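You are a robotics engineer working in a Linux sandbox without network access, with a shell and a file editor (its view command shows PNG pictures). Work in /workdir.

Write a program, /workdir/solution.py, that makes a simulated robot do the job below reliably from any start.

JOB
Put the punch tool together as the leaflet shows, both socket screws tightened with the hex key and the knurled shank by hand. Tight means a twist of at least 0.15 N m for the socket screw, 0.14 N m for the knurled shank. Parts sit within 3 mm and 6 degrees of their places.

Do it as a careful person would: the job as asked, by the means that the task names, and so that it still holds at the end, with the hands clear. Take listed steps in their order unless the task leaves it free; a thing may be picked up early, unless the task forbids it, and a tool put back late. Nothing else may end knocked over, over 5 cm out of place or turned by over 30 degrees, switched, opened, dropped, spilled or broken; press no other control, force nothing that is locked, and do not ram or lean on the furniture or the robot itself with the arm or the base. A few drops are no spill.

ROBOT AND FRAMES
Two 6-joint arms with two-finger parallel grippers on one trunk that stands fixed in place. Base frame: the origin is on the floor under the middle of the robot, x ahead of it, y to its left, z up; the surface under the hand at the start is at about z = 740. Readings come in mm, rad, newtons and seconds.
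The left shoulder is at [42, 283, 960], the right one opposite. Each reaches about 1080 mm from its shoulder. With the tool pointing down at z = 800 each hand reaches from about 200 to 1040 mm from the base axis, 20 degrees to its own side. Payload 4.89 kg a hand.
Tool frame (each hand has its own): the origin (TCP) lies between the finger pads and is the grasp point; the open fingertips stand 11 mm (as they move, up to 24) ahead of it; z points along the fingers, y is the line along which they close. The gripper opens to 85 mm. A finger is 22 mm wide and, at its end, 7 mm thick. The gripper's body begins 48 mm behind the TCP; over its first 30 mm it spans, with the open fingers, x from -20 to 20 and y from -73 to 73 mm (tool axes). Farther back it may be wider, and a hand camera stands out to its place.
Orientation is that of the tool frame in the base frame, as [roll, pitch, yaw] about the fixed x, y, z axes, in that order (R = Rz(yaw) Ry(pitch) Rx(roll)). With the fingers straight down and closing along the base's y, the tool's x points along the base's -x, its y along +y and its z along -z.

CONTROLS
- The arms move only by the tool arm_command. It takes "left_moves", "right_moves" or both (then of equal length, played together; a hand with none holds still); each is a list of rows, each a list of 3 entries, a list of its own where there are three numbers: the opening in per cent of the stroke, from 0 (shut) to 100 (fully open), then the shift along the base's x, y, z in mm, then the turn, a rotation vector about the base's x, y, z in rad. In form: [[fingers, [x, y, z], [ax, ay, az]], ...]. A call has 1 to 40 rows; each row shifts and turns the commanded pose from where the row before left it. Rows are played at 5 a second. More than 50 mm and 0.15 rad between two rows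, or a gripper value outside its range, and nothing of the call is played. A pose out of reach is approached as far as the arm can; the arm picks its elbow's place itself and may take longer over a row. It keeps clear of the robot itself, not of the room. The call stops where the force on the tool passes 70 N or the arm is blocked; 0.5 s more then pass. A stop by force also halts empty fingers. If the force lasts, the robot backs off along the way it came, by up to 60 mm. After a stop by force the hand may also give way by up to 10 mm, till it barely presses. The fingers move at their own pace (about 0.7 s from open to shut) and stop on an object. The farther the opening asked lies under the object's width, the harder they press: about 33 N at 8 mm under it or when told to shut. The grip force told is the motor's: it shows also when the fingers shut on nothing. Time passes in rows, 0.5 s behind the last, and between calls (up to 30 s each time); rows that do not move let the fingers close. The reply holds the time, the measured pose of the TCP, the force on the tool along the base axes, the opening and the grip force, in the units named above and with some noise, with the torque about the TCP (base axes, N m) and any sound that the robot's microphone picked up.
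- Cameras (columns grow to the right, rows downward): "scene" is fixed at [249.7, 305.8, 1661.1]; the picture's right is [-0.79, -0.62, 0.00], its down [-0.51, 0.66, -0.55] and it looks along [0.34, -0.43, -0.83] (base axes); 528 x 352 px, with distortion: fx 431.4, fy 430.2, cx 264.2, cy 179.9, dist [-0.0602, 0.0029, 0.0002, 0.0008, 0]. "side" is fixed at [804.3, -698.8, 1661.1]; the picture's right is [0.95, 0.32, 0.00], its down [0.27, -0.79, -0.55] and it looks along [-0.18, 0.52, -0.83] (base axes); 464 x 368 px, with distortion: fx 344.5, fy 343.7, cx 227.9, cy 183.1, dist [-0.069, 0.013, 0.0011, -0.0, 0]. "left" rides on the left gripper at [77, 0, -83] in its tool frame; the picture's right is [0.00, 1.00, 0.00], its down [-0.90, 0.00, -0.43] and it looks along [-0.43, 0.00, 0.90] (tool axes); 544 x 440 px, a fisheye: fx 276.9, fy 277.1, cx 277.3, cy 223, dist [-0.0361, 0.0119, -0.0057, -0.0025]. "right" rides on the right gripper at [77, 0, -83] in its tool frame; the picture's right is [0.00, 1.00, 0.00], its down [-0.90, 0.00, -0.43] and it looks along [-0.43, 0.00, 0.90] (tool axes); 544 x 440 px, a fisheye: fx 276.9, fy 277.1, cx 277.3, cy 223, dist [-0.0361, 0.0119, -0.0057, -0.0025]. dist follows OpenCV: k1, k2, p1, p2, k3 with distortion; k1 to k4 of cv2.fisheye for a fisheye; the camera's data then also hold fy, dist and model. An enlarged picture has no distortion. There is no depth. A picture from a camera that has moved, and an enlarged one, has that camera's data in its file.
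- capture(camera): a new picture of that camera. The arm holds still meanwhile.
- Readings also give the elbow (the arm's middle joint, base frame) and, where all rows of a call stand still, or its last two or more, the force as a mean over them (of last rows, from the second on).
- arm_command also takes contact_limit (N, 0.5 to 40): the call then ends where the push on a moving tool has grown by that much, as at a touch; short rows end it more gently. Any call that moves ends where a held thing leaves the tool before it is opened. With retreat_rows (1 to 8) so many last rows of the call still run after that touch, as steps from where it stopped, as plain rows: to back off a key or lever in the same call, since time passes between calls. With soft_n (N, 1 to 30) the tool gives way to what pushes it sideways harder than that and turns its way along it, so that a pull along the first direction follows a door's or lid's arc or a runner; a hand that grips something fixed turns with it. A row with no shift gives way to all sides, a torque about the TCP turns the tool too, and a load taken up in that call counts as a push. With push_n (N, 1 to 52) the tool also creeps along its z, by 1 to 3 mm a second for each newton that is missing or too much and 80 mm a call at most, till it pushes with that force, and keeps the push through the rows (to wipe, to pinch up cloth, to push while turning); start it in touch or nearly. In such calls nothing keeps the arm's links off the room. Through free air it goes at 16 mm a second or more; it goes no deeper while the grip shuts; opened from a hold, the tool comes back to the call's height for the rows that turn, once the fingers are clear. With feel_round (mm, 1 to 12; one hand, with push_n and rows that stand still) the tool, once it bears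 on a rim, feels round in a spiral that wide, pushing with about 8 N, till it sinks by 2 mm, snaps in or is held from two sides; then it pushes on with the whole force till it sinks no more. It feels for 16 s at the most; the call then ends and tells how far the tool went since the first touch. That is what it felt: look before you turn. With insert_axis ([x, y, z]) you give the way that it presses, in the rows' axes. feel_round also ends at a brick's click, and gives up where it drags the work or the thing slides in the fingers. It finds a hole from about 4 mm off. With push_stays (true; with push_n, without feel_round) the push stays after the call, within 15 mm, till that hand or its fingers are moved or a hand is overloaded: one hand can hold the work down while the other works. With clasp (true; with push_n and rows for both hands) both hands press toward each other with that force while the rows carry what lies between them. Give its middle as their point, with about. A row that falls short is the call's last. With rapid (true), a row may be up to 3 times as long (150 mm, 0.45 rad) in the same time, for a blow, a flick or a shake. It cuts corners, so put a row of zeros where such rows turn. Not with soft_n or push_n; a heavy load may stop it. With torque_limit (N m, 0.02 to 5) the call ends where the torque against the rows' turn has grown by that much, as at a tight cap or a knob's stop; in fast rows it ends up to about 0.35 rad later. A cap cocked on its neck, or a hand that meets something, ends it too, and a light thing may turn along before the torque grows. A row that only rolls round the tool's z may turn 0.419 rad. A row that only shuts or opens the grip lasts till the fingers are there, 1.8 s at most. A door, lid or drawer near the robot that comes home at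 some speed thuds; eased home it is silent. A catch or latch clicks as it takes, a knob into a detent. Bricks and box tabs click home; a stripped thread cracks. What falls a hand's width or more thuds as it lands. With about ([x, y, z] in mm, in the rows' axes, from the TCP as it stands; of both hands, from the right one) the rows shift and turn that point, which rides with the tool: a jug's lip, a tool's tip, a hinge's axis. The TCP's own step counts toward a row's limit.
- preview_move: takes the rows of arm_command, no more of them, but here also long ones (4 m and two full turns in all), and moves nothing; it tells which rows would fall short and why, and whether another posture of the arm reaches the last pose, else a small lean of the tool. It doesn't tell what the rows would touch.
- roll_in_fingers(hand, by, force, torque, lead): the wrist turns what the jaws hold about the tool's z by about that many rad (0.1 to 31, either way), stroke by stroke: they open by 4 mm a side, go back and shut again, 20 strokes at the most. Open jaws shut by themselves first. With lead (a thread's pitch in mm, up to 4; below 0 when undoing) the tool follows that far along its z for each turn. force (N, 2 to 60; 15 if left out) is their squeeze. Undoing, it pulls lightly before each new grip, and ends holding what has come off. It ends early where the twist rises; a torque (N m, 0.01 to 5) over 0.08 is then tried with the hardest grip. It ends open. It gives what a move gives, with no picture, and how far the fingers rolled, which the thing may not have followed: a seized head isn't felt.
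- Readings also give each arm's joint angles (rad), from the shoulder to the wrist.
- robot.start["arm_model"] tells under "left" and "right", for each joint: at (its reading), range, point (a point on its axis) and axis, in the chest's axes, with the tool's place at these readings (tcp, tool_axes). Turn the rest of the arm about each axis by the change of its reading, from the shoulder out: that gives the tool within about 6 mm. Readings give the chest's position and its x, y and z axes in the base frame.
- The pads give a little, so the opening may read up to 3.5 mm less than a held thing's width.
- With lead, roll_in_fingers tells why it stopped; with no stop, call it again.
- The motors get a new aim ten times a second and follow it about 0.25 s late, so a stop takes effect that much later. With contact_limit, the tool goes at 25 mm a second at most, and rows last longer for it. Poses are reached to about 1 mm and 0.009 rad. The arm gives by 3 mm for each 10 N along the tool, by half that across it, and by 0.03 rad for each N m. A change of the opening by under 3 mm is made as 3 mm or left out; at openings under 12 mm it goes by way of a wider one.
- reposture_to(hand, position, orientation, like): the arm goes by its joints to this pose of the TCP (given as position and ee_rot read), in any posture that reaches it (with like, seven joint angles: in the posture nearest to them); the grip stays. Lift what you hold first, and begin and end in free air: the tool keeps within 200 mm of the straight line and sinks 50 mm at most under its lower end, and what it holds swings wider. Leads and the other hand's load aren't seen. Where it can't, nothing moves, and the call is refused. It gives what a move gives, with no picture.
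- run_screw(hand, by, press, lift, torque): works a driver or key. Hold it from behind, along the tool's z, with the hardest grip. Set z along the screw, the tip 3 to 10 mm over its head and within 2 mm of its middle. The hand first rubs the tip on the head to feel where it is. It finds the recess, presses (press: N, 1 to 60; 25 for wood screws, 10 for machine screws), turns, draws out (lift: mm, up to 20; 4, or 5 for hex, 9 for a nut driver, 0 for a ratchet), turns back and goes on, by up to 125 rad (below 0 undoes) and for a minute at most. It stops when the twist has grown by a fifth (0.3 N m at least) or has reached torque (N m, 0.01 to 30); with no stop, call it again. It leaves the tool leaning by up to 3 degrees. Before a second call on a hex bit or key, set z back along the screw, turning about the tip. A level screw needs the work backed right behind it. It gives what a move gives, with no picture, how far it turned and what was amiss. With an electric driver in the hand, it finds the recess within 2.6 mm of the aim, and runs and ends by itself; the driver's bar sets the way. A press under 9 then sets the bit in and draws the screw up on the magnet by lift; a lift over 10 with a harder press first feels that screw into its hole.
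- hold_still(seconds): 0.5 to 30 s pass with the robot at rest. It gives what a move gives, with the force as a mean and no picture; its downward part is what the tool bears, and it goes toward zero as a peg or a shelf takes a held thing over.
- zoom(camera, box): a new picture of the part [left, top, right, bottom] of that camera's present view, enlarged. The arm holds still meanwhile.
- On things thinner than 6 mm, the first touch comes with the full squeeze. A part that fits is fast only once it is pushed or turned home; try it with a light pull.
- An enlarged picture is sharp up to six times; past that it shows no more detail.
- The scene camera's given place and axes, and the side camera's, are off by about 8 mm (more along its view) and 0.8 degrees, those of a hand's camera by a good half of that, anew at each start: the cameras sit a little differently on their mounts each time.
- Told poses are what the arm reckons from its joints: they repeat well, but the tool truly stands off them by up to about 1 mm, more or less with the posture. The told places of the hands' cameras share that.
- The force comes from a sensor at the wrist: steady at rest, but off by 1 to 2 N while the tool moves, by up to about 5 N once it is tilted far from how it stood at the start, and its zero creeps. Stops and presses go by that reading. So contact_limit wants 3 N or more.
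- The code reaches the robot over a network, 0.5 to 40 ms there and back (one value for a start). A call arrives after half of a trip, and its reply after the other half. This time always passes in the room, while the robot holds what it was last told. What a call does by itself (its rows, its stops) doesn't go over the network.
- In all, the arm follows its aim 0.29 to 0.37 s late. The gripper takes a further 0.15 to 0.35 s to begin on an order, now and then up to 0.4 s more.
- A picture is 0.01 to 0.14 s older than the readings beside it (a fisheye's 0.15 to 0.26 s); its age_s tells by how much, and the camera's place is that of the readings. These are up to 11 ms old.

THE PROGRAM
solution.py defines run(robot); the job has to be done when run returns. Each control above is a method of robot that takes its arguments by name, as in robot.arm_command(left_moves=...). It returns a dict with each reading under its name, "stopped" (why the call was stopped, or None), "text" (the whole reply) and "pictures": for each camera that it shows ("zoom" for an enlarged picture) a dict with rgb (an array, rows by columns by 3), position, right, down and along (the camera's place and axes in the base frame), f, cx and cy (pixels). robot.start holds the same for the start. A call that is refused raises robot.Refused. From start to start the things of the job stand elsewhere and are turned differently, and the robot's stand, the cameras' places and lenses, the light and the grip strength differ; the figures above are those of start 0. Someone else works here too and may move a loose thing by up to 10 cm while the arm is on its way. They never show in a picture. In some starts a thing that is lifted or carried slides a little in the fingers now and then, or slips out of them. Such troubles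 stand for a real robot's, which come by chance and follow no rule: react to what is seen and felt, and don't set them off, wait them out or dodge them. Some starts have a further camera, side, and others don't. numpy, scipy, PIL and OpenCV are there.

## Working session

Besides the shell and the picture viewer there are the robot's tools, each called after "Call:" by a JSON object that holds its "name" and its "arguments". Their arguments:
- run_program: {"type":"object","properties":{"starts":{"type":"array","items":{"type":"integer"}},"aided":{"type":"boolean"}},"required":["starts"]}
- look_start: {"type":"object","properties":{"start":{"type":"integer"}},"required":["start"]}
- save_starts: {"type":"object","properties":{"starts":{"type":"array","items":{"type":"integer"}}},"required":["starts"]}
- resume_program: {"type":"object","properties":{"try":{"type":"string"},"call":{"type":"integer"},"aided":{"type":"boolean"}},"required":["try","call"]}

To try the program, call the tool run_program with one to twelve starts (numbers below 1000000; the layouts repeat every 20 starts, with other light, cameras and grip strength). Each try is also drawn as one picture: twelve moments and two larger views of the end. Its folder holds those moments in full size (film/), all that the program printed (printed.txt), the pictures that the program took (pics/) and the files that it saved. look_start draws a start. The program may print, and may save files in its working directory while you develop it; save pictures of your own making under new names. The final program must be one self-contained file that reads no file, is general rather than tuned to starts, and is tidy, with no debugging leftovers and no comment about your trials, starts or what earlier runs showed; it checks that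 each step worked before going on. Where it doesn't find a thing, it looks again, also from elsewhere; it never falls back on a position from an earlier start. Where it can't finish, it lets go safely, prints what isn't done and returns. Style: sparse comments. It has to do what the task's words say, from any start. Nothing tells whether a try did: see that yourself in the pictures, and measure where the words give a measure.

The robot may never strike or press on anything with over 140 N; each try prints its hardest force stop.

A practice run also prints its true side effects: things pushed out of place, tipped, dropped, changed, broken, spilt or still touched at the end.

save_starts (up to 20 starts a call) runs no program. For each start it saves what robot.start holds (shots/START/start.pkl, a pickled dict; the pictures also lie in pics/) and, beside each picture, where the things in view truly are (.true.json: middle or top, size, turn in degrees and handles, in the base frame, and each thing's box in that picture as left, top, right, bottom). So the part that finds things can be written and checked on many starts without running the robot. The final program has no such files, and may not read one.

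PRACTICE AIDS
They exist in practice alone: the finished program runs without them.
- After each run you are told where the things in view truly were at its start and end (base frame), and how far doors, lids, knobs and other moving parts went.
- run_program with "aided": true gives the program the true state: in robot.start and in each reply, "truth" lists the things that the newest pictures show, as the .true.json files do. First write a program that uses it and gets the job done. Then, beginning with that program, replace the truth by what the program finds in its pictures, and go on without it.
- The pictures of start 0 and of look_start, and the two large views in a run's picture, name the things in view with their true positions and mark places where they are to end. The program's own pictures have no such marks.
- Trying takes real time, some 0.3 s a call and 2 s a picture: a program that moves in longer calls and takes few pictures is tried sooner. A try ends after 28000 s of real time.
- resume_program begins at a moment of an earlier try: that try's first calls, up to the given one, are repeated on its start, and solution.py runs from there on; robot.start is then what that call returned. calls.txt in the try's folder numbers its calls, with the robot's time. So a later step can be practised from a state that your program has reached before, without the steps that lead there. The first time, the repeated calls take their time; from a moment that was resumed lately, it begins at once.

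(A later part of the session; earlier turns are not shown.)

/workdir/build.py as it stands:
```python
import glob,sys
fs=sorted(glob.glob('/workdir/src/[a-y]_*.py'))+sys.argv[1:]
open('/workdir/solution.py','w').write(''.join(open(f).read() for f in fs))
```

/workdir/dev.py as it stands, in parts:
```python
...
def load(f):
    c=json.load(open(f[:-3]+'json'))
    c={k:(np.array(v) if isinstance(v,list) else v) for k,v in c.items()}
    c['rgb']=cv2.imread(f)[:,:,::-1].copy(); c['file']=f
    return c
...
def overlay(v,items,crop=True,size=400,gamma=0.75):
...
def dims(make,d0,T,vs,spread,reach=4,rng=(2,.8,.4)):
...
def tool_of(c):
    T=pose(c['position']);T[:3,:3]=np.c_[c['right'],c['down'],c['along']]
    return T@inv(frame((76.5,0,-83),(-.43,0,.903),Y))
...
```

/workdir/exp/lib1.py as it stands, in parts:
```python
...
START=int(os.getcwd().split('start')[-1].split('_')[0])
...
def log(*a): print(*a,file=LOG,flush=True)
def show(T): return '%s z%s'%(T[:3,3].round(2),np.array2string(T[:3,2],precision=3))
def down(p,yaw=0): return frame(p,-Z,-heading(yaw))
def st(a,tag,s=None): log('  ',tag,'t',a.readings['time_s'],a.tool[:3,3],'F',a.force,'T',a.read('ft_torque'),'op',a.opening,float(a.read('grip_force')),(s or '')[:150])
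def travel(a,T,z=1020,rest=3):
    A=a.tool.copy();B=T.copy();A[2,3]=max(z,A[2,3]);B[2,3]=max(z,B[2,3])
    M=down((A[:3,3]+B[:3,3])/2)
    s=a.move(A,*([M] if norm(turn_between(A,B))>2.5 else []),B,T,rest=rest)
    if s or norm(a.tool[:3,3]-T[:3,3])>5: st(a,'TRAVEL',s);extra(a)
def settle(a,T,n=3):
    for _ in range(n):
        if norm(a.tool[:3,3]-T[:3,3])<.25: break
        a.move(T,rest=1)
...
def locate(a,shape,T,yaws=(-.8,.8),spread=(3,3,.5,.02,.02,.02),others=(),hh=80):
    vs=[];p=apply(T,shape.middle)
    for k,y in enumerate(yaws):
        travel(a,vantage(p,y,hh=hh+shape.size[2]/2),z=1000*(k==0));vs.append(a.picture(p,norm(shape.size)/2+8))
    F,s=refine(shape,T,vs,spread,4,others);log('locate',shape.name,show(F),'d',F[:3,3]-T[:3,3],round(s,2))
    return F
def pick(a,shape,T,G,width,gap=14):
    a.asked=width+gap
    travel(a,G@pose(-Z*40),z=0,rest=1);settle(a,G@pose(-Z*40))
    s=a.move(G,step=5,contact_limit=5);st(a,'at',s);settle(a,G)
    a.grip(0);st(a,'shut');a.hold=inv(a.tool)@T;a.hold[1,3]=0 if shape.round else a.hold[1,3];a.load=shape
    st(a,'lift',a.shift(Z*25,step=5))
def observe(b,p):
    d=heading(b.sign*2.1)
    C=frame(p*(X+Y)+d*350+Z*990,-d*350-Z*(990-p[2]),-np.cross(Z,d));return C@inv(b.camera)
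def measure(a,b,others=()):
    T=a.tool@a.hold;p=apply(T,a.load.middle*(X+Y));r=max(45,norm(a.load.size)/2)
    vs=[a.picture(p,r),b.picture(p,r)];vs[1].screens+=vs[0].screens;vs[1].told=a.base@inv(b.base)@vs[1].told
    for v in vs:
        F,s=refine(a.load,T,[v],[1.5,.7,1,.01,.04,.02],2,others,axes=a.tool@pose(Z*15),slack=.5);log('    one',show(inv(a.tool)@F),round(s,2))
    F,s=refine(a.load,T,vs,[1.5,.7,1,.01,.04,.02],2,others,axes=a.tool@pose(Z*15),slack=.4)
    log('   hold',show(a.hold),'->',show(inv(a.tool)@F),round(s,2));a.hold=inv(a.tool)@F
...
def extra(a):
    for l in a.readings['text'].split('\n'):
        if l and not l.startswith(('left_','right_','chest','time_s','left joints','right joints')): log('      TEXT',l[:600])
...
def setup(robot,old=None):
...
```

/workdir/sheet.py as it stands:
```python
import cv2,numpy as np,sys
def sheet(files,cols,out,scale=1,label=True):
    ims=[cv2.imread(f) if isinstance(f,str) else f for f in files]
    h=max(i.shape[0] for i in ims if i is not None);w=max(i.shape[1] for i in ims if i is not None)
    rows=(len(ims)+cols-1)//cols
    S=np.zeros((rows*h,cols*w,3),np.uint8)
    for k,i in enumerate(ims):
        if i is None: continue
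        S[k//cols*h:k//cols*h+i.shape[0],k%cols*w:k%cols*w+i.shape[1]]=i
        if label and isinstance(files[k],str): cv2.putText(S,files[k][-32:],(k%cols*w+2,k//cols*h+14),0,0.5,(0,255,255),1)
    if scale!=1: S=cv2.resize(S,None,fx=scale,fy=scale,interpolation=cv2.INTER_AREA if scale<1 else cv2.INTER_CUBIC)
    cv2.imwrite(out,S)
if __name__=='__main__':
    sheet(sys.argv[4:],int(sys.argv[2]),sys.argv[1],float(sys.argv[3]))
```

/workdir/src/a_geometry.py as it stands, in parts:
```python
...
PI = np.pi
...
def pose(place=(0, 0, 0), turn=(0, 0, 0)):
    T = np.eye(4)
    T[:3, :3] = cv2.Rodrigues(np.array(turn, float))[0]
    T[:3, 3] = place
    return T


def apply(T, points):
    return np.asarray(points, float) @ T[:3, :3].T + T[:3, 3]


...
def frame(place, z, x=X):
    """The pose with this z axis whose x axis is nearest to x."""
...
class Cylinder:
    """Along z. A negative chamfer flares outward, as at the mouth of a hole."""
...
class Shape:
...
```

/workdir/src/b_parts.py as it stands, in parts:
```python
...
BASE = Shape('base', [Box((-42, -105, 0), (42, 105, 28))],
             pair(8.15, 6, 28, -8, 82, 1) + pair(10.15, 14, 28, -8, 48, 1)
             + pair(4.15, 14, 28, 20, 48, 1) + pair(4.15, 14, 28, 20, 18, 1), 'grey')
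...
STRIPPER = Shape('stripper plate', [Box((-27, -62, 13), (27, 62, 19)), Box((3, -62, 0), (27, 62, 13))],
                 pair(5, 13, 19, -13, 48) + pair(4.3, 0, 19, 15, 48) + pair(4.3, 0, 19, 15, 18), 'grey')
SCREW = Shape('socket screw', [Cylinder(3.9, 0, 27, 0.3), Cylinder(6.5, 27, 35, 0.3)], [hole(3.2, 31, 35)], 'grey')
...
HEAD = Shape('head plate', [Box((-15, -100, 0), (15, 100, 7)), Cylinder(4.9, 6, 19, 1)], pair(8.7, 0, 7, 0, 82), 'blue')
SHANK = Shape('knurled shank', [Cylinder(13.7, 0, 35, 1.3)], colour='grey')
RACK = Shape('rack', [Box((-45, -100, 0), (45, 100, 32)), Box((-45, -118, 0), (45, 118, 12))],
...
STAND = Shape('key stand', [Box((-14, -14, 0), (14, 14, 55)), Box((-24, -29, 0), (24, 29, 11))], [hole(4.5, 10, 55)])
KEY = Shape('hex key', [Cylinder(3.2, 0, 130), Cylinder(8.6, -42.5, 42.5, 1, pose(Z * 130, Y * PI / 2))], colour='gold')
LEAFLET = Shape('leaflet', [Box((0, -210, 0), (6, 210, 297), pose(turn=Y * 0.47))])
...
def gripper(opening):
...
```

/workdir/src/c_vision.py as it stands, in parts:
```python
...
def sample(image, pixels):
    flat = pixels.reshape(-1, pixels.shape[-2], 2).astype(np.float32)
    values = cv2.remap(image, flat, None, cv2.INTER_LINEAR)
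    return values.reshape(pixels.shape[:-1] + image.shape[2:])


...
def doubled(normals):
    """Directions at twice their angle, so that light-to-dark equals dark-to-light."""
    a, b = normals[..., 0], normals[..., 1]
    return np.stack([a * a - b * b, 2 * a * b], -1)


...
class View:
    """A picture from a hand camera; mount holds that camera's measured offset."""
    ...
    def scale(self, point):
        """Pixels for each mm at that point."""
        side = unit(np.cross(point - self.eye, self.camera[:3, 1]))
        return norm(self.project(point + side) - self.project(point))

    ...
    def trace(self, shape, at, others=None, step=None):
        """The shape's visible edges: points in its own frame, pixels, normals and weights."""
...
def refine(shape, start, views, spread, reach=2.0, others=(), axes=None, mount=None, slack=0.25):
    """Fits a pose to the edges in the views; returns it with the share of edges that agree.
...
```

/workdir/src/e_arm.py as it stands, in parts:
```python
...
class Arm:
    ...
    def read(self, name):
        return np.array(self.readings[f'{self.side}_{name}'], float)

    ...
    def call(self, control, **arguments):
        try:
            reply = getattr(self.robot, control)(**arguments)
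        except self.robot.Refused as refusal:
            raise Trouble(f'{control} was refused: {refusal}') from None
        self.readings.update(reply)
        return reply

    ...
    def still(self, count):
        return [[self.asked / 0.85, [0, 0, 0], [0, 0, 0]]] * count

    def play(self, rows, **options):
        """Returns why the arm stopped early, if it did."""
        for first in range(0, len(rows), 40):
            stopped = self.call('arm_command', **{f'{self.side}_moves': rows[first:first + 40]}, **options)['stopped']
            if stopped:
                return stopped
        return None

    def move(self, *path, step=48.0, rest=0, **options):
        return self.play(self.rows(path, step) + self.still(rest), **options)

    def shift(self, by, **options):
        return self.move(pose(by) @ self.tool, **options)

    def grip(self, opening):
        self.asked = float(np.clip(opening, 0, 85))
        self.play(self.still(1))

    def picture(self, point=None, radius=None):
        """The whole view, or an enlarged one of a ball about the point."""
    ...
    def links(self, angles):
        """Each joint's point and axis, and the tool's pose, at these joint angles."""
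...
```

View /tmp/a.png

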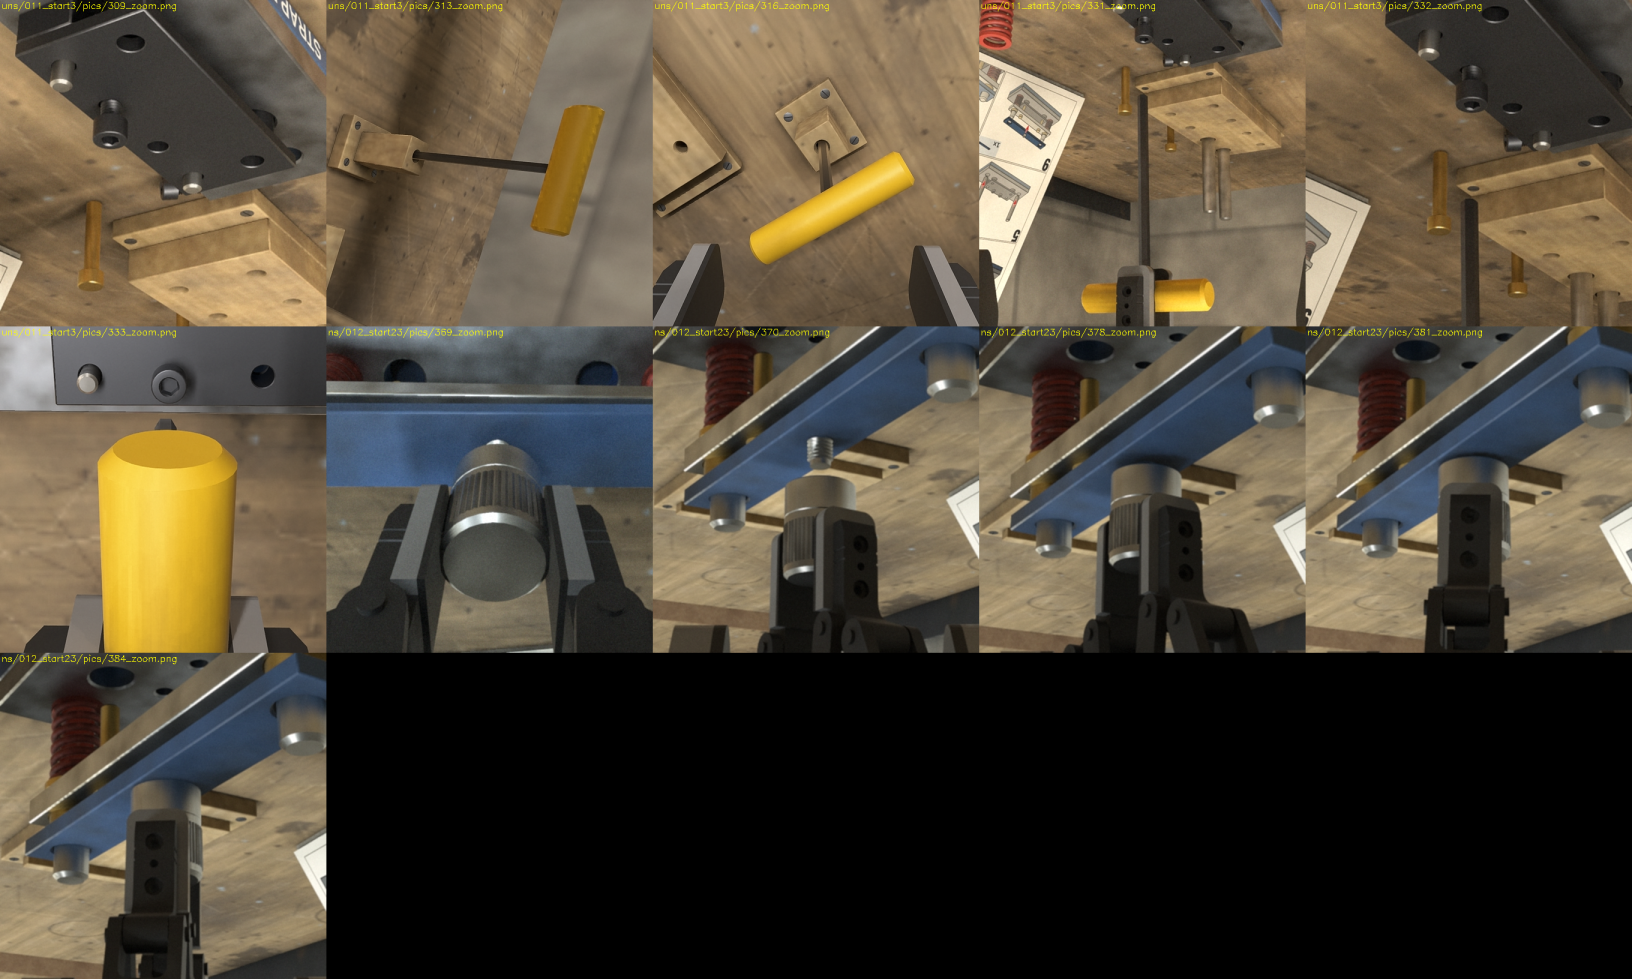

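```bash
cd /workdir && grep ' roll ' runs/012_start23/log.txt | cut -c1-260; python3 - <<'E'
from dev import *
S=pickle.load(open('runs/011_start3/state.pkl','rb'))
vs=[View(load(f'runs/011_start3/pics/{n}_zoom.png'),S[h][0]) for n,h in ((331,'right'),(332,'right'),(333,'left'))]
tool=tool_of(load('runs/011_start3/pics/333_zoom.png'))
for v in vs[:2]: v.told=S['left'][1]@inv(S['right'][1])@v.told
for v in vs: v.screens=[(gripper(17.6),tool)]
mk=lambda l,r,R,h,c:Shape('key',[Cylinder(r,130-l,130),Cylinder(R,-h,h,c,pose(Z*130,Y*PI/2))])
sh,T=dims(mk,[130,3.2,8.8,42.5,2],tool@frame((0,0,135),-Z),vs,[2,1,2,.02,.02,.01],4,(5,1.5,.5))
print(show(inv(tool)@T))
sheet([overlay(v,[(sh,T)],crop=False,size=544) for v in vs],3,'/tmp/a.png')
E
cat > exp/e3.py <<'E'
def run(robot):
    L,R=setup(robot,f'010_start{START}')
    L.grip(60);L.shift((-100,80,120));travel(L,down((560,200,1020)))
    T=locate(L,KEY,pose((570,290,756)),spread=(8,8,3,.03,.03,.1),hh=70,yaws=(-1,1),others=[(STAND,pose((572,290,740)))])
    G=T@down(Z*139);pick(L,KEY,T,G,17);L.shift(Z*80,step=10)
    head=apply(L.base,(20.2,-18,62.5))
    def over(up):
        D=down((0,0,0));return pose(head+Z*up-(D@L.hold)[:3,3])@D
    travel(L,over(15),z=1060)
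    R.move(observe(R,head+Z*20),rest=3)
    measure(L,R)
    for k in range(4):
        settle(L,over(6));st(L,'before')
        r=L.call('run_screw',hand='left',by=60,press=10,lift=5,torque=.4);st(L,'screw');log(r['stopped']);extra(L);log(show(L.tool),L.tool[:3,0])
        R.picture(head,40)
        L.shift(Z*14,step=4,rest=3);st(L,'out');L.move(over(15),rest=3);measure(L,R)
        F,s=refine(SCREW,pose(head-Z*35),[R.picture(head,30)],[.3,.3,4,.01,.01,.01],6,[(STRIPPER,R.base@pose((5,0,28)))],slack=.3);log('SCREW',show(inv(R.base)@F),s)
E
python3 build.py exp/lib1.py exp/e3.py
```

```text
   roll t 569.8 [598.5 -99.6 882.2] F [ 0.3  0.4 -0.3] T [-0.05  0.04  0.01] op 40.7 0.0 
   roll t 608.2 [598.3 -99.9 881.8] F [ 0.3  0.3 -0.1] T [-0.03  0.05  0.  ] op 40.7 0.0 the twist at the wrist rose to the torque asked for
   roll t 621.2 [ 598.4 -100.1  881.9] F [0.4 0.4 0. ] T [-0.04  0.04  0.02] op 40.0 0.1 the twist at the wrist rose to the torque asked for
   roll t 634.4 [ 598.  -100.1  881.8] F [0.7 0.8 0.2] T [-0.11  0.08  0.  ] op 40.7 0.0 the twist at the wrist rose to the torque asked for
key [129.88   3.39   8.99  42.25   2.06] [ 626.61 -117.53  843.74] z[-0.012  0.01   1.   ] x[-1.    -0.003 -0.012] 0.66
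[ -2.11  -0.72 137.44] z[ 0.009  0.009 -1.   ] x[ 1.    -0.002  0.009]
```

Call:
{"name": "resume_program", "arguments": {"try": "010_start3", "call": 269}}

```text
start 3: the program ran to its end; ended at 663 s after 62 calls; force stops 0; side effects: pt key is still touched; picture: runs/013_start3/film.png
truly, at the start (base frame, mm): stripper plate middle [485.0, -54.0, 749.0], turned 118.0 degrees; punch bar middle [702.0, -381.0, 766.0], turned -87.0 degrees; head plate middle [762.0, -380.0, 769.0], turned -90.0 degrees; guide pillar middle [715.0, 240.0, 809.0], turned -90.0 degrees; dowel pin middle [665.0, 240.0, 773.0], turned -90.0 degrees; die button middle [507.0, -399.0, 752.0], turned -174.0 degrees; die spring middle [441.0, -321.0, 760.0], turned -25.0 degrees; guide bush middle [416.0, -432.0, 752.0], turned 86.0 degrees; round punch middle [750.0, 158.0, 765.0], turned -117.0 degrees; guide pillar middle [715.0, 190.0, 809.0], turned -90.0 degrees; dowel pin middle [665.0, 190.0, 773.0], turned -90.0 degrees; die button middle [419.0, -206.0, 752.0], turned -101.0 degrees; die spring middle [751.0, -138.0, 760.0], turned 77.0 degrees; guide bush middle [595.0, -510.0, 752.0], turned 140.0 degrees; round punch middle [732.0, 24.0, 765.0], turned -170.0 degrees; socket screw middle [717.0, 91.0, 772.0], turned -138.0 degrees
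truly, at the end (base frame, mm): stripper plate middle [613.0, -101.0, 777.0], turned -90.0 degrees; punch bar middle [702.0, -381.0, 766.0], turned -87.0 degrees; head plate middle [762.0, -380.0, 769.0], turned -90.0 degrees; guide pillar middle [715.0, 240.0, 809.0], turned -90.0 degrees; dowel pin middle [628.0, -52.0, 774.0], turned -91.0 degrees; die button middle [600.0, -148.0, 766.0], turned -174.0 degrees; die spring middle [441.0, -321.0, 760.0], turned -25.0 degrees; guide bush middle [416.0, -432.0, 752.0], turned 86.0 degrees; round punch middle [750.0, 158.0, 765.0], turned -117.0 degrees; guide pillar middle [715.0, 190.0, 809.0], turned -90.0 degrees; dowel pin middle [629.0, -148.0, 777.0], turned -90.0 degrees; die button middle [601.0, -52.0, 766.0], turned -102.0 degrees; die spring middle [751.0, -138.0, 760.0], turned 77.0 degrees; guide bush middle [595.0, -510.0, 752.0], turned 140.0 degrees; round punch middle [732.0, 24.0, 765.0], turned -170.0 degrees; socket screw middle [628.0, -118.0, 785.0], turned -158.0 degrees
```

```bash
cd /workdir; sed 's/  */ /g' runs/013_start3/log.txt | cut -c1-500; python3 sheet.py /tmp/a.png 6 .5 $(ls runs/013_start3/pics/*zoom.png | tail -18)
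```

```text
locate hex key [567.45 290.21 753.6 ] z[-0.014 0.014 1. ] d [-2.55 0.21 -2.4 ] 0.5
 at t 442.1 [565.6 292.5 892.7] F [ 0.2 -0.5 0.9] T [0.09 0.02 0.01] op 31.6 0.1 
 shut t 446.5 [566.6 292.2 891.5] F [ 0.1 -1. 0.8] T [0.19 0.03 0.01] op 17.6 40.9 
 lift t 448.4 [566.1 292. 917.2] F [ 0.4 -0.6 -1.6] T [0.09 0.05 0.01] op 17.6 40.9 
 one [ 0.88 -0.84 135.64] z[ 0.003 0.014 -1. ] 0.34
 one [ 0.2 -0.88 137.6 ] z[ 0.01 0.005 -1. ] 0.64
 hold [ 0.53 -0.25 137.92] z[ 0.004 0.001 -1. ] -> [ 0.76 -1.54 136.43] z[ 0.003 0.017 -1. ] 0.49
 before t 460.1 [ 626.9 -116.4 944.4] F [-0.3 -1.2 -1.3] T [ 0.21 -0.07 0.01] op 17.6 41.0 
 screw t 522.6 [ 632.9 -116.1 940.1] F [ 0.9 -0.5 0. ] T [ 0.07 0.08 -0.01] op 17.6 40.4 
the bit has found no recess
 TEXT turned: 0.0
 TEXT stopped: the bit has found no recess
[ 632.9 -116.1 940.1] z[-0.022 0.015 -1. ] [-0.74 0.68 0.03]
 out t 524.7 [ 632.8 -116.1 954.2] F [ 0.3 -1. -1. ] T [ 0.13 0.03 -0.03] op 17.6 40.9 
 one [ -2.57 -1.99 134.7 ] z[ 0.029 0.022 -0.999] 0.35
 one [ 2.03 -2.31 136.25] z[-0.005 0.022 -1. ] 0.64
 hold [ 0.76 -1.54 136.43] z[ 0.003 0.017 -1. ] -> [ 2.08 -2.39 135.49] z[-0.008 0.024 -1. ] 0.5
SCREW [ 19.08 -17.47 27.52] z[-0.001 -0.01 1. ] 0.4915701769294134
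 before t 531.0 [ 630.2 -115.5 943.9] F [-0.3 -1. -0.1] T [ 0.15 -0.03 -0.01] op 17.6 41.0 
 screw t 593.6 [ 628.5 -111.5 940. ] F [ 0.5 -1.3 0.1] T [0.29 0.12 0.01] op 17.6 40.6 
the bit has found no recess
 TEXT turned: 0.0
 TEXT stopped: the bit has found no recess
[ 628.5 -111.5 940. ] z[-0.017 0.009 -1. ] [-0.71 0.7 0.02]
 out t 595.7 [ 628.5 -111.5 953.9] F [ 0.2 -1.2 -1.2] T [ 0.19 0.04 -0.01] op 17.6 40.4 
 one [ -2.76 -2.69 134.26] z[ 0.032 0.027 -0.999] 0.37
 one [ 3.16 -3.43 135.66] z[-0.015 0.029 -0.999] 0.65
 hold [ 2.08 -2.39 135.49] z[-0.008 0.024 -1. ] -> [ 3.38 -3.53 135.23] z[-0.017 0.033 -0.999] 0.51
SCREW [ 18.96 -17.45 27.45] z[ 0.004 -0.011 1. ] 0.4589313243738844
 before t 602.0 [ 628.6 -112.3 943.9] F [ 1.7 -0.4 -1.2] T [0.06 0.24 0. ] op 17.6 41.3 
 screw t 623.0 [ 632.6 -114. 936.8] F [ 0.8 -0.9 -1.2] T [ 0.13 0.12 -0.01] op 17.6 41.1 
the bit has slid off the head
 TEXT turned: 0.0
 TEXT stopped: the bit has slid off the head
[ 632.6 -114. 936.8] z[ 0.019 0.02 -1. ] [0.7 0.72 0.03]
 out t 625.1 [ 632.4 -113.8 950.6] F [ 0.5 -1.2 -1.4] T [0.16 0.07 0.01] op 17.6 40.6 
 one [ 2.82 -2.52 134.59] z[-0.011 0.024 -1. ] 0.37
 one [ 3.57 -4.31 135.15] z[-0.017 0.037 -0.999] 0.65
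 hold [ 3.38 -3.53 135.23] z[-0.017 0.033 -0.999] -> [ 3.08 -3.36 134.98] z[-0.014 0.03 -0.999] 0.51
SCREW [ 19.08 -17.5 27.45] z[-0. -0.009 1. ] 0.49367820998488404
 before t 633.6 [ 628.9 -113.2 943. ] F [ 1.1 -1.6 -1.2] T [0.25 0.16 0.01] op 17.6 41.0 
 screw t 655.1 [ 632.4 -113.8 936.7] F [ 1.2 -1.3 -1.3] T [0.22 0.16 0. ] op 17.6 41.3 
the bit has slid off the head
 TEXT turned: 0.0
 TEXT stopped: the bit has slid off the head
[ 632.4 -113.8 936.7] z[ 0.023 0.013 -1. ] [0.84 0.55 0.03]
 out t 657.2 [ 632.6 -113.9 950.7] F [ 0.2 -1.5 -1.2] T [ 0.23 0. -0.01] op 17.6 40.9 
 one [ 1.34 -2.65 134.4 ] z[-0.003 0.025 -1. ] 0.36
 one [ 2.97 -4.51 135.23] z[-0.013 0.036 -0.999] 0.66
 hold [ 3.08 -3.36 134.98] z[-0.014 0.03 -0.999] -> [ 2.43 -3.58 134.99] z[-0.013 0.031 -0.999] 0.51
SCREW [ 19.08 -17.5 27.47] z[-0.001 -0.009 1. ] 0.5011753329342286
```

View /tmp/a.png

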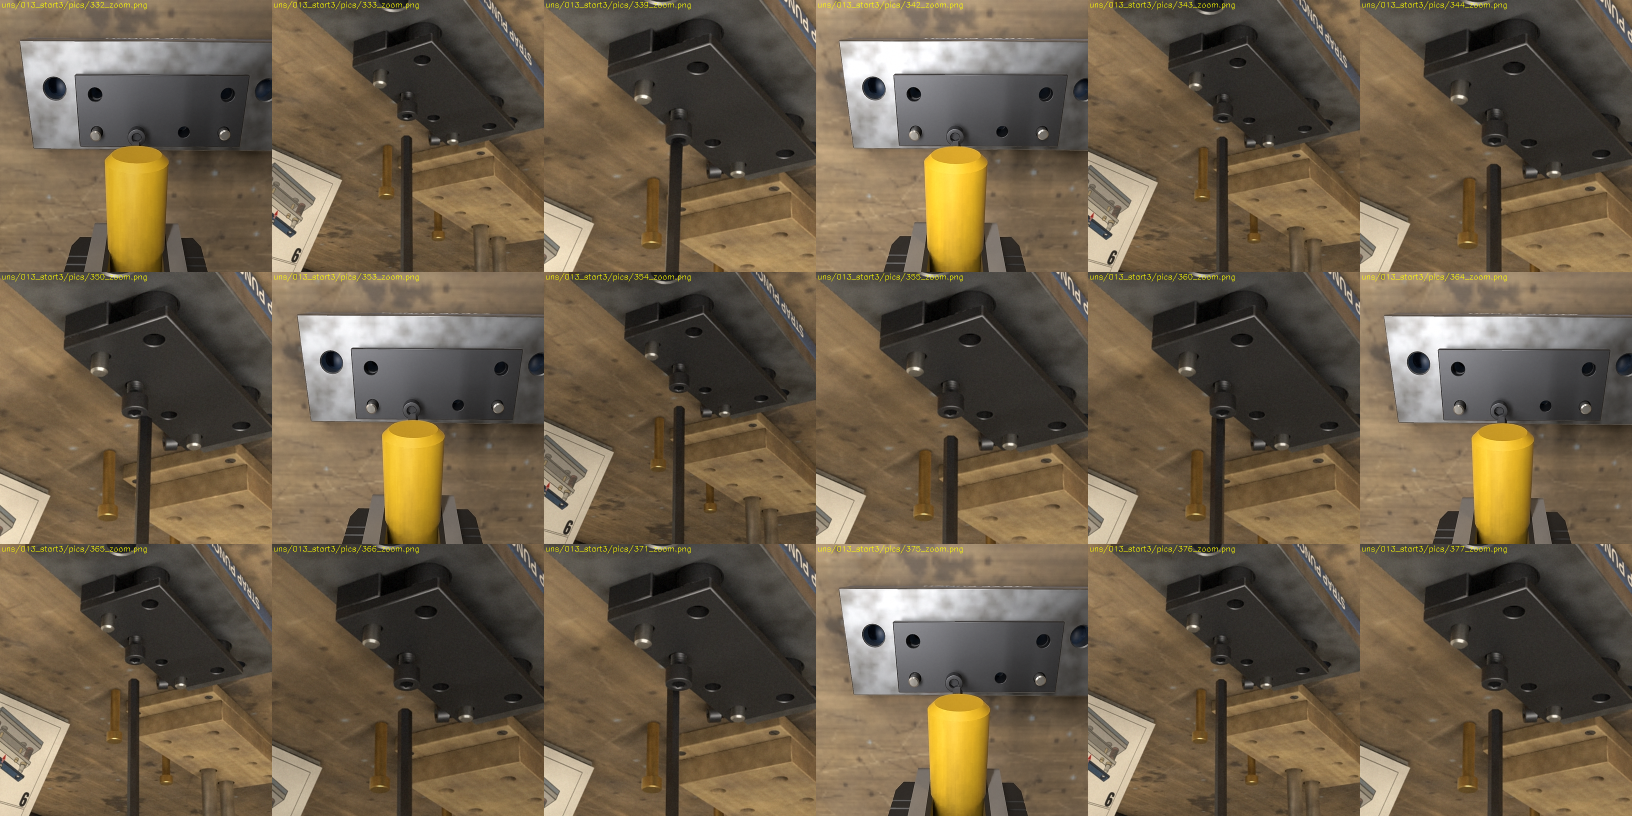

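```bash
cd /workdir && sed -i "s/KEY = Shape('hex key', \[Cylinder(3.2, 0, 130), Cylinder(8.6, -42.5, 42.5, 1,/KEY = Shape('hex key', [Cylinder(3.3, 0, 130), Cylinder(9, -42.3, 42.3, 2,/; s/Cylinder(13.7, 0, 35, 1.3)/Cylinder(13.3, 0, 35, 1.3)/" src/b_parts.py && cat >> src/c_vision.py <<'E'


def anchor(view, things, point, reach=3.0):
    """Shifts the view until the things, above all those near the point, show where they are."""
    found = []
    for shape, at in things:
        local, pixels, normals, weights = view.trace(shape, at, [t for t in things if t[1] is not at])
        found.append((pixels, doubled(normals), weights / (1 + (norm(apply(at, local) - point, axis=1) / 25) ** 2)))
    pixels, directions, weights = (np.concatenate(v) for v in zip(*found))
    if len(pixels) < 20:
        return 0.0
    grid = np.moveaxis(np.indices((17, 17)) - 8, 0, -1).reshape(-1, 2)
    for step in np.array([1, 0.2]) * reach * view.scale(point) / 8:
        field = sample(view.field(max(1.0, 0.7 * step)), pixels + step * grid[:, None])
        scores = (field * directions).sum(-1) @ weights / weights.sum()
        view.centre += step * grid[scores.argmax()]
    return scores.max()
E
cat > exp/e3.py <<'E'
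def sight(L,R,S,tag):
    head=apply(S,Z*35);vs=[L.picture(head+Z*5,40),R.picture(head+Z*20,60)];vs[1].screens+=vs[0].screens;vs[1].told=L.base@inv(R.base)@vs[1].told
    fixed=[(BASE,L.base),(STRIPPER,L.base@pose((5,0,28)))];K=L.tool@L.hold
    for v in vs:
        c=v.centre.copy();v.screens.append((KEY,K));s=anchor(v,fixed,head);v.screens.pop();log('   anchor',(v.centre-c)/v.scale(head),round(s,2))
    S,s=refine(SCREW,S,vs,[.5,.5,4,.01,.01,.01],5,fixed+[(KEY,K)],slack=.1);log('  SCREW',show(inv(L.base)@S),round(s,2))
    F,s=refine(KEY,K,vs,[1,.5,1.5,.02,.02,.01],3,fixed,axes=L.tool,slack=.1);L.hold=inv(L.tool)@F;log('  KEY',show(L.hold),round(s,2))
    ims=[]
    for v in vs:
        im=v.rgb[:,:,::-1].copy();im=(255*(im/255.)**.6).astype(np.uint8)
        for sh,T in ((SCREW,S),(KEY,F)):
            for u in v.trace(sh,T,())[1]: im[int(u[1]+.5),int(u[0]+.5)]=(0,255,0)
        ims.append(im[120:420,150:400])
    cv2.imwrite(f'sight{tag}.png',np.vstack(ims))
    return S
def over(L,S,up,yaw=0):
    D=down((0,0,0),yaw);return pose(apply(S,Z*35)+Z*up-(D@L.hold)[:3,3])@D
def getkey(robot):
    L,R=setup(robot,f'010_start{START}')
    L.grip(60);L.shift((-100,80,120));travel(L,down((560,200,1020)))
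    T=locate(L,KEY,pose((570,290,756)),spread=(8,8,3,.03,.03,.1),hh=70,yaws=(-1,1),others=[(STAND,pose((572,290,740)))])
    G=T@down(Z*130);pick(L,KEY,T,G,17);L.shift(Z*80,step=10)
    S=L.base@pose((20,-18,27.5))
    travel(L,over(L,S,12),z=1060)
    R.move(observe(R,apply(S,Z*55)),rest=3)
    return L,R,S
def run(robot):
    L,R,S=getkey(robot)
    for k in range(3):
        S=sight(L,R,S,2*k);settle(L,over(L,S,6));L.play(L.still(2));S=sight(L,R,S,2*k+1);settle(L,over(L,S,6));st(L,'before')
        r=L.call('run_screw',hand='left',by=60,press=10,lift=5,torque=.4);st(L,'screw');extra(L);log(show(L.tool),L.tool[:3,0])
        L.shift(Z*14,step=4,rest=3);L.move(over(L,S,12),rest=3)
    sight(L,R,S,9)
E
python3 build.py exp/lib1.py exp/e3.py
```

```text
(no output)
```

Call:
{"name": "resume_program", "arguments": {"try": "010_start3", "call": 269}}

```text
start 3: the program ran to its end; ended at 685 s after 63 calls; force stops 0; side effects: pt key is still touched; picture: runs/014_start3/film.png
truly, at the start (base frame, mm): stripper plate middle [485.0, -54.0, 749.0], turned 118.0 degrees; punch bar middle [702.0, -381.0, 766.0], turned -87.0 degrees; head plate middle [762.0, -380.0, 769.0], turned -90.0 degrees; guide pillar middle [715.0, 240.0, 809.0], turned -90.0 degrees; dowel pin middle [665.0, 240.0, 773.0], turned -90.0 degrees; die button middle [507.0, -399.0, 752.0], turned -174.0 degrees; die spring middle [441.0, -321.0, 760.0], turned -25.0 degrees; guide bush middle [416.0, -432.0, 752.0], turned 86.0 degrees; round punch middle [750.0, 158.0, 765.0], turned -117.0 degrees; guide pillar middle [715.0, 190.0, 809.0], turned -90.0 degrees; dowel pin middle [665.0, 190.0, 773.0], turned -90.0 degrees; die button middle [419.0, -206.0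, 752.0], turned -101.0 degrees; die spring middle [751.0, -138.0, 760.0], turned 77.0 degrees; guide bush middle [595.0, -510.0, 752.0], turned 140.0 degrees; round punch middle [732.0, 24.0, 765.0], turned -170.0 degrees; socket screw middle [717.0, 91.0, 772.0], turned -138.0 degrees
truly, at the end (base frame, mm): stripper plate middle [613.0, -101.0, 777.0], turned -90.0 degrees; punch bar middle [702.0, -381.0, 766.0], turned -87.0 degrees; head plate middle [762.0, -380.0, 769.0], turned -90.0 degrees; guide pillar middle [715.0, 240.0, 809.0], turned -90.0 degrees; dowel pin middle [628.0, -52.0, 774.0], turned -91.0 degrees; die button middle [600.0, -148.0, 766.0], turned -174.0 degrees; die spring middle [441.0, -321.0, 760.0], turned -25.0 degrees; guide bush middle [416.0, -432.0, 752.0], turned 86.0 degrees; round punch middle [750.0, 158.0, 765.0], turned -117.0 degrees; guide pillar middle [715.0, 190.0, 809.0], turned -90.0 degrees; dowel pin middle [629.0, -148.0, 777.0], turned -90.0 degrees; die button middle [601.0, -52.0, 766.0], turned -102.0 degrees; die spring middle [751.0, -138.0, 760.0], turned 77.0 degrees; guide bush middle [595.0, -510.0, 752.0], turned 140.0 degrees; round punch middle [732.0, 24.0, 765.0], turned -170.0 degrees; socket screw middle [628.0, -118.0, 781.0], turned 71.0 degrees
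```

```bash
cd /workdir; sed 's/  */ /g' runs/014_start3/log.txt | cut -c1-300; python3 sheet.py /tmp/a.png 7 1 runs/014_start3/sight*.png
```

```text
locate hex key [567.74 290.22 753.44] z[-0.017 0.013 1. ] d [-2.26 0.22 -2.56] 0.71
 at t 442.3 [565.6 291. 883.9] F [-0.3 -1.6 0.6] T [ 0.25 -0.04 0.02] op 31.6 0.1 
 shut t 446.7 [565.7 291.3 883.3] F [-0.3 -1.1 -0.3] T [ 0.18 -0.05 0.01] op 17.6 41.1 
 lift t 448.6 [565.4 291.7 908.5] F [ 0.1 -1.3 -1.6] T [ 0.19 0. -0.01] op 17.6 40.5 
 anchor [-0.15 0. ] 0.35
 anchor [ 0.15 -1.35] 0.38
 SCREW [ 19.77 -17.75 28.48] z[-0.002 -0.003 1. ] 0.54
 KEY [ 0.76 0.87 128.22] z[-0.002 0.002 -1. ] 0.59
 anchor [-0.6 0. ] 0.35
 anchor [ 0.07 -0.75] 0.39
 SCREW [ 19.98 -17.37 27.82] z[-0.002 -0.003 1. ] 0.53
 KEY [ 0.49 1.02 128.6 ] z[-0.002 0.002 -1. ] 0.61
 before t 465.5 [ 626.3 -118.6 936.4] F [ 0.3 -1.4 -0.2] T [0.2 0.05 0.01] op 17.2 40.3 
 screw t 528.1 [ 628.2 -121.1 931.1] F [ 0.6 -1.1 0.4] T [0.15 0.06 0. ] op 17.2 40.9 
 TEXT turned: 2.793
 TEXT stopped: the bit has found no recess
[ 628.2 -121.1 931.1] z[-0.005 0.014 -1. ] [-0.81 0.59 0.01]
 anchor [-0.68 0.08] 0.33
 anchor [ 0.08 -0.9 ] 0.36
 SCREW [ 20.13 -17.16 27.32] z[-0.005 -0.006 1. ] 0.5
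 KEY [ 2.21 -0.37 128.31] z[-0.016 0.012 -1. ] 0.61
 anchor [0.15 0.08] 0.33
 anchor [ 0.07 -0.82] 0.37
 SCREW [ 20.01 -17.38 27.62] z[-0.006 -0.011 1. ] 0.53
 KEY [ 2.23 -0.35 128.09] z[-0.016 0.014 -1. ] 0.61
 before t 541.3 [ 627.1 -115.7 935.9] F [ 0.2 -1.5 -0.8] T [ 0.23 0.02 -0.01] op 17.2 41.0 
 screw t 597.3 [ 626.3 -119.3 928.1] F [ 0.2 -1.3 -1.7] T [0.17 0.02 0. ] op 17.2 40.6 
 TEXT turned: 14.224
[ 626.3 -119.3 928.1] z[ 0.005 -0.012 -1. ] [0.97 0.25 0. ]
 anchor [-0.15 0.53] 0.33
 anchor [ 0. -0.82] 0.35
 SCREW [ 19.71 -17.39 24.72] z[-0.007 -0.015 1. ] 0.53
 KEY [ 2.37 -1.59 127.21] z[-0.015 0.024 -1. ] 0.61
 anchor [-0.08 0.53] 0.35
 anchor [ 0.08 -0.82] 0.33
 SCREW [ 19.83 -17.4 24.74] z[-0.008 -0.015 1. ] 0.52
 KEY [ 2.46 -1.78 126.91] z[-0.015 0.023 -1. ] 0.62
 before t 612.7 [ 628.5 -115.7 932.1] F [ 0.5 -1.8 -0.8] T [ 0.26 0.05 -0.02] op 17.2 40.7 
 screw t 677.0 [ 626.9 -119.6 926.1] F [ 0.8 -1. -1.8] T [0.16 0.09 0.01] op 17.2 40.6 
 TEXT turned: 2.81
[ 626.9 -119.6 926.1] z[ 0.005 -0.029 -1. ] [0.99 0.13 0. ]
 anchor [-0.08 0.9 ] 0.34
 anchor [ 0. -0.82] 0.34
 SCREW [ 19.72 -17.29 23.97] z[-0.009 -0.017 1. ] 0.51
 KEY [ 2.06 -4.5 126.1 ] z[-0.014 0.045 -0.999] 0.59
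```

View /tmp/a.png

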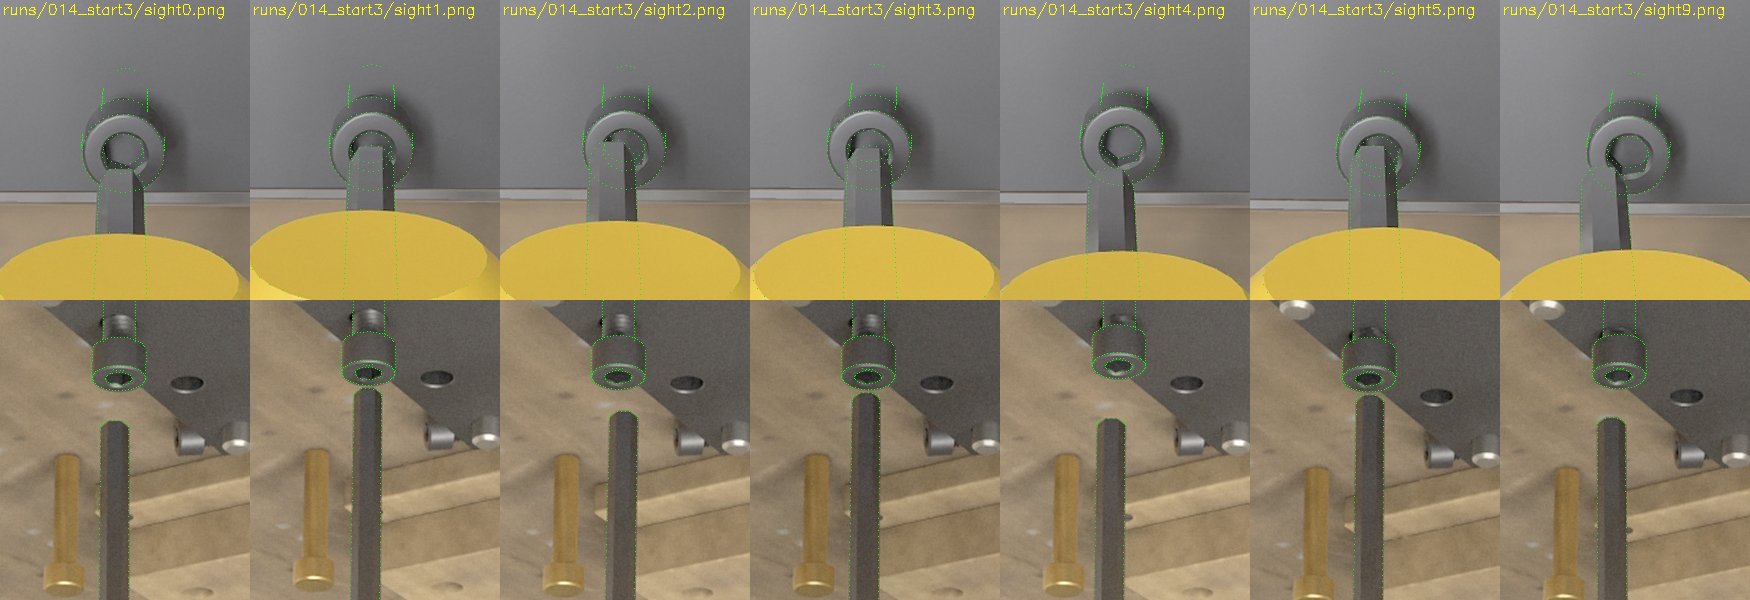

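```bash
cd /workdir && python3 - <<'E'
s=open('exp/e3.py').read()
s=s[:s.index('def run')]+'''def run(robot):
    L,R,S=getkey(robot)
    q=L.read('joint angles');y0=-q[6]*np.sign(L.links(q)[1][6,2]);log(q,y0)
    L.move(over(L,S,8,y0+1.4),over(L,S,7,y0+2.85),rest=3)
    for k in range(11):
        S=sight(L,R,S,k);G=over(L,S,1.5,y0+2.85);settle(L,G,4);z0=G[2,3]-1.5;st(L,'before %s'%(L.tool[:3,3]-G[:3,3]))
        for j in range(5):
            s=L.play([[0,[0,0,0],[0,0,-.14]]]*8,push_n=6,torque_limit=.3,about=((L.tool@L.hold)[:3,3]-L.tool[:3,3]).tolist())
            log('     turn %.1f'%(L.tool[2,3]-z0),L.force,L.read('ft_torque'),L.read('joint angles')[6],s or '');extra(L)
            if s: break
        if s:
            for j in range(6):
                s=L.play([[0,[0,0,0],[0,0,-.015]]]*2+L.still(2),push_n=6);st(L,'more %.3f'%L.read('joint angles')[6],s);extra(L)
                if abs(L.read('ft_torque')[2])>.45: break
            L.play([[0,[0,0,0],[0,0,.06]]]);st(L,'back')
            L.shift(Z*12,step=4,rest=3);st(L,'out');sight(L,R,S,99);return
        L.shift(Z*12,step=4);L.move(*[over(L,S,7,y0+y) for y in (-1,1,2.85)],rest=3)
'''
s=s.replace(";log('   anchor',(v.centre-c)/v.scale(head),round(s,2))","")
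open('exp/e3.py','w').write(s)
E
python3 build.py exp/lib1.py exp/e3.py
```

```text
(no output)
```

Call:
{"name": "resume_program", "arguments": {"try": "010_start3", "call": 269}}

```text
start 3: the program ran to its end; ended at 739 s after 165 calls; force stops 0; side effects: pt key is still touched; picture: runs/015_start3/film.png
truly, at the start (base frame, mm): stripper plate middle [485.0, -54.0, 749.0], turned 118.0 degrees; punch bar middle [702.0, -381.0, 766.0], turned -87.0 degrees; head plate middle [762.0, -380.0, 769.0], turned -90.0 degrees; guide pillar middle [715.0, 240.0, 809.0], turned -90.0 degrees; dowel pin middle [665.0, 240.0, 773.0], turned -90.0 degrees; die button middle [507.0, -399.0, 752.0], turned -174.0 degrees; die spring middle [441.0, -321.0, 760.0], turned -25.0 degrees; guide bush middle [416.0, -432.0, 752.0], turned 86.0 degrees; round punch middle [750.0, 158.0, 765.0], turned -117.0 degrees; guide pillar middle [715.0, 190.0, 809.0], turned -90.0 degrees; dowel pin middle [665.0, 190.0, 773.0], turned -90.0 degrees; die button middle [419.0, -206.0, 752.0], turned -101.0 degrees; die spring middle [751.0, -138.0, 760.0], turned 77.0 degrees; guide bush middle [595.0, -510.0, 752.0], turned 140.0 degrees; round punch middle [732.0, 24.0, 765.0], turned -170.0 degrees; socket screw middle [717.0, 91.0, 772.0], turned -138.0 degrees
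truly, at the end (base frame, mm): stripper plate middle [614.0, -101.0, 777.0], turned -90.0 degrees; punch bar middle [702.0, -381.0, 766.0], turned -87.0 degrees; head plate middle [762.0, -380.0, 769.0], turned -90.0 degrees; guide pillar middle [715.0, 240.0, 809.0], turned -90.0 degrees; dowel pin middle [628.0, -52.0, 774.0], turned -91.0 degrees; die button middle [600.0, -148.0, 766.0], turned -174.0 degrees; die spring middle [441.0, -321.0, 760.0], turned -25.0 degrees; guide bush middle [416.0, -432.0, 752.0], turned 86.0 degrees; round punch middle [750.0, 158.0, 765.0], turned -117.0 degrees; guide pillar middle [715.0, 190.0, 809.0], turned -90.0 degrees; dowel pin middle [628.0, -149.0, 777.0], turned -90.0 degrees; die button middle [601.0, -52.0, 766.0], turned -102.0 degrees; die spring middle [751.0, -138.0, 760.0], turned 77.0 degrees; guide bush middle [595.0, -510.0, 752.0], turned 140.0 degrees; round punch middle [732.0, 24.0, 765.0], turned -170.0 degrees; socket screw middle [628.0, -118.0, 785.0], turned 138.0 degrees
```

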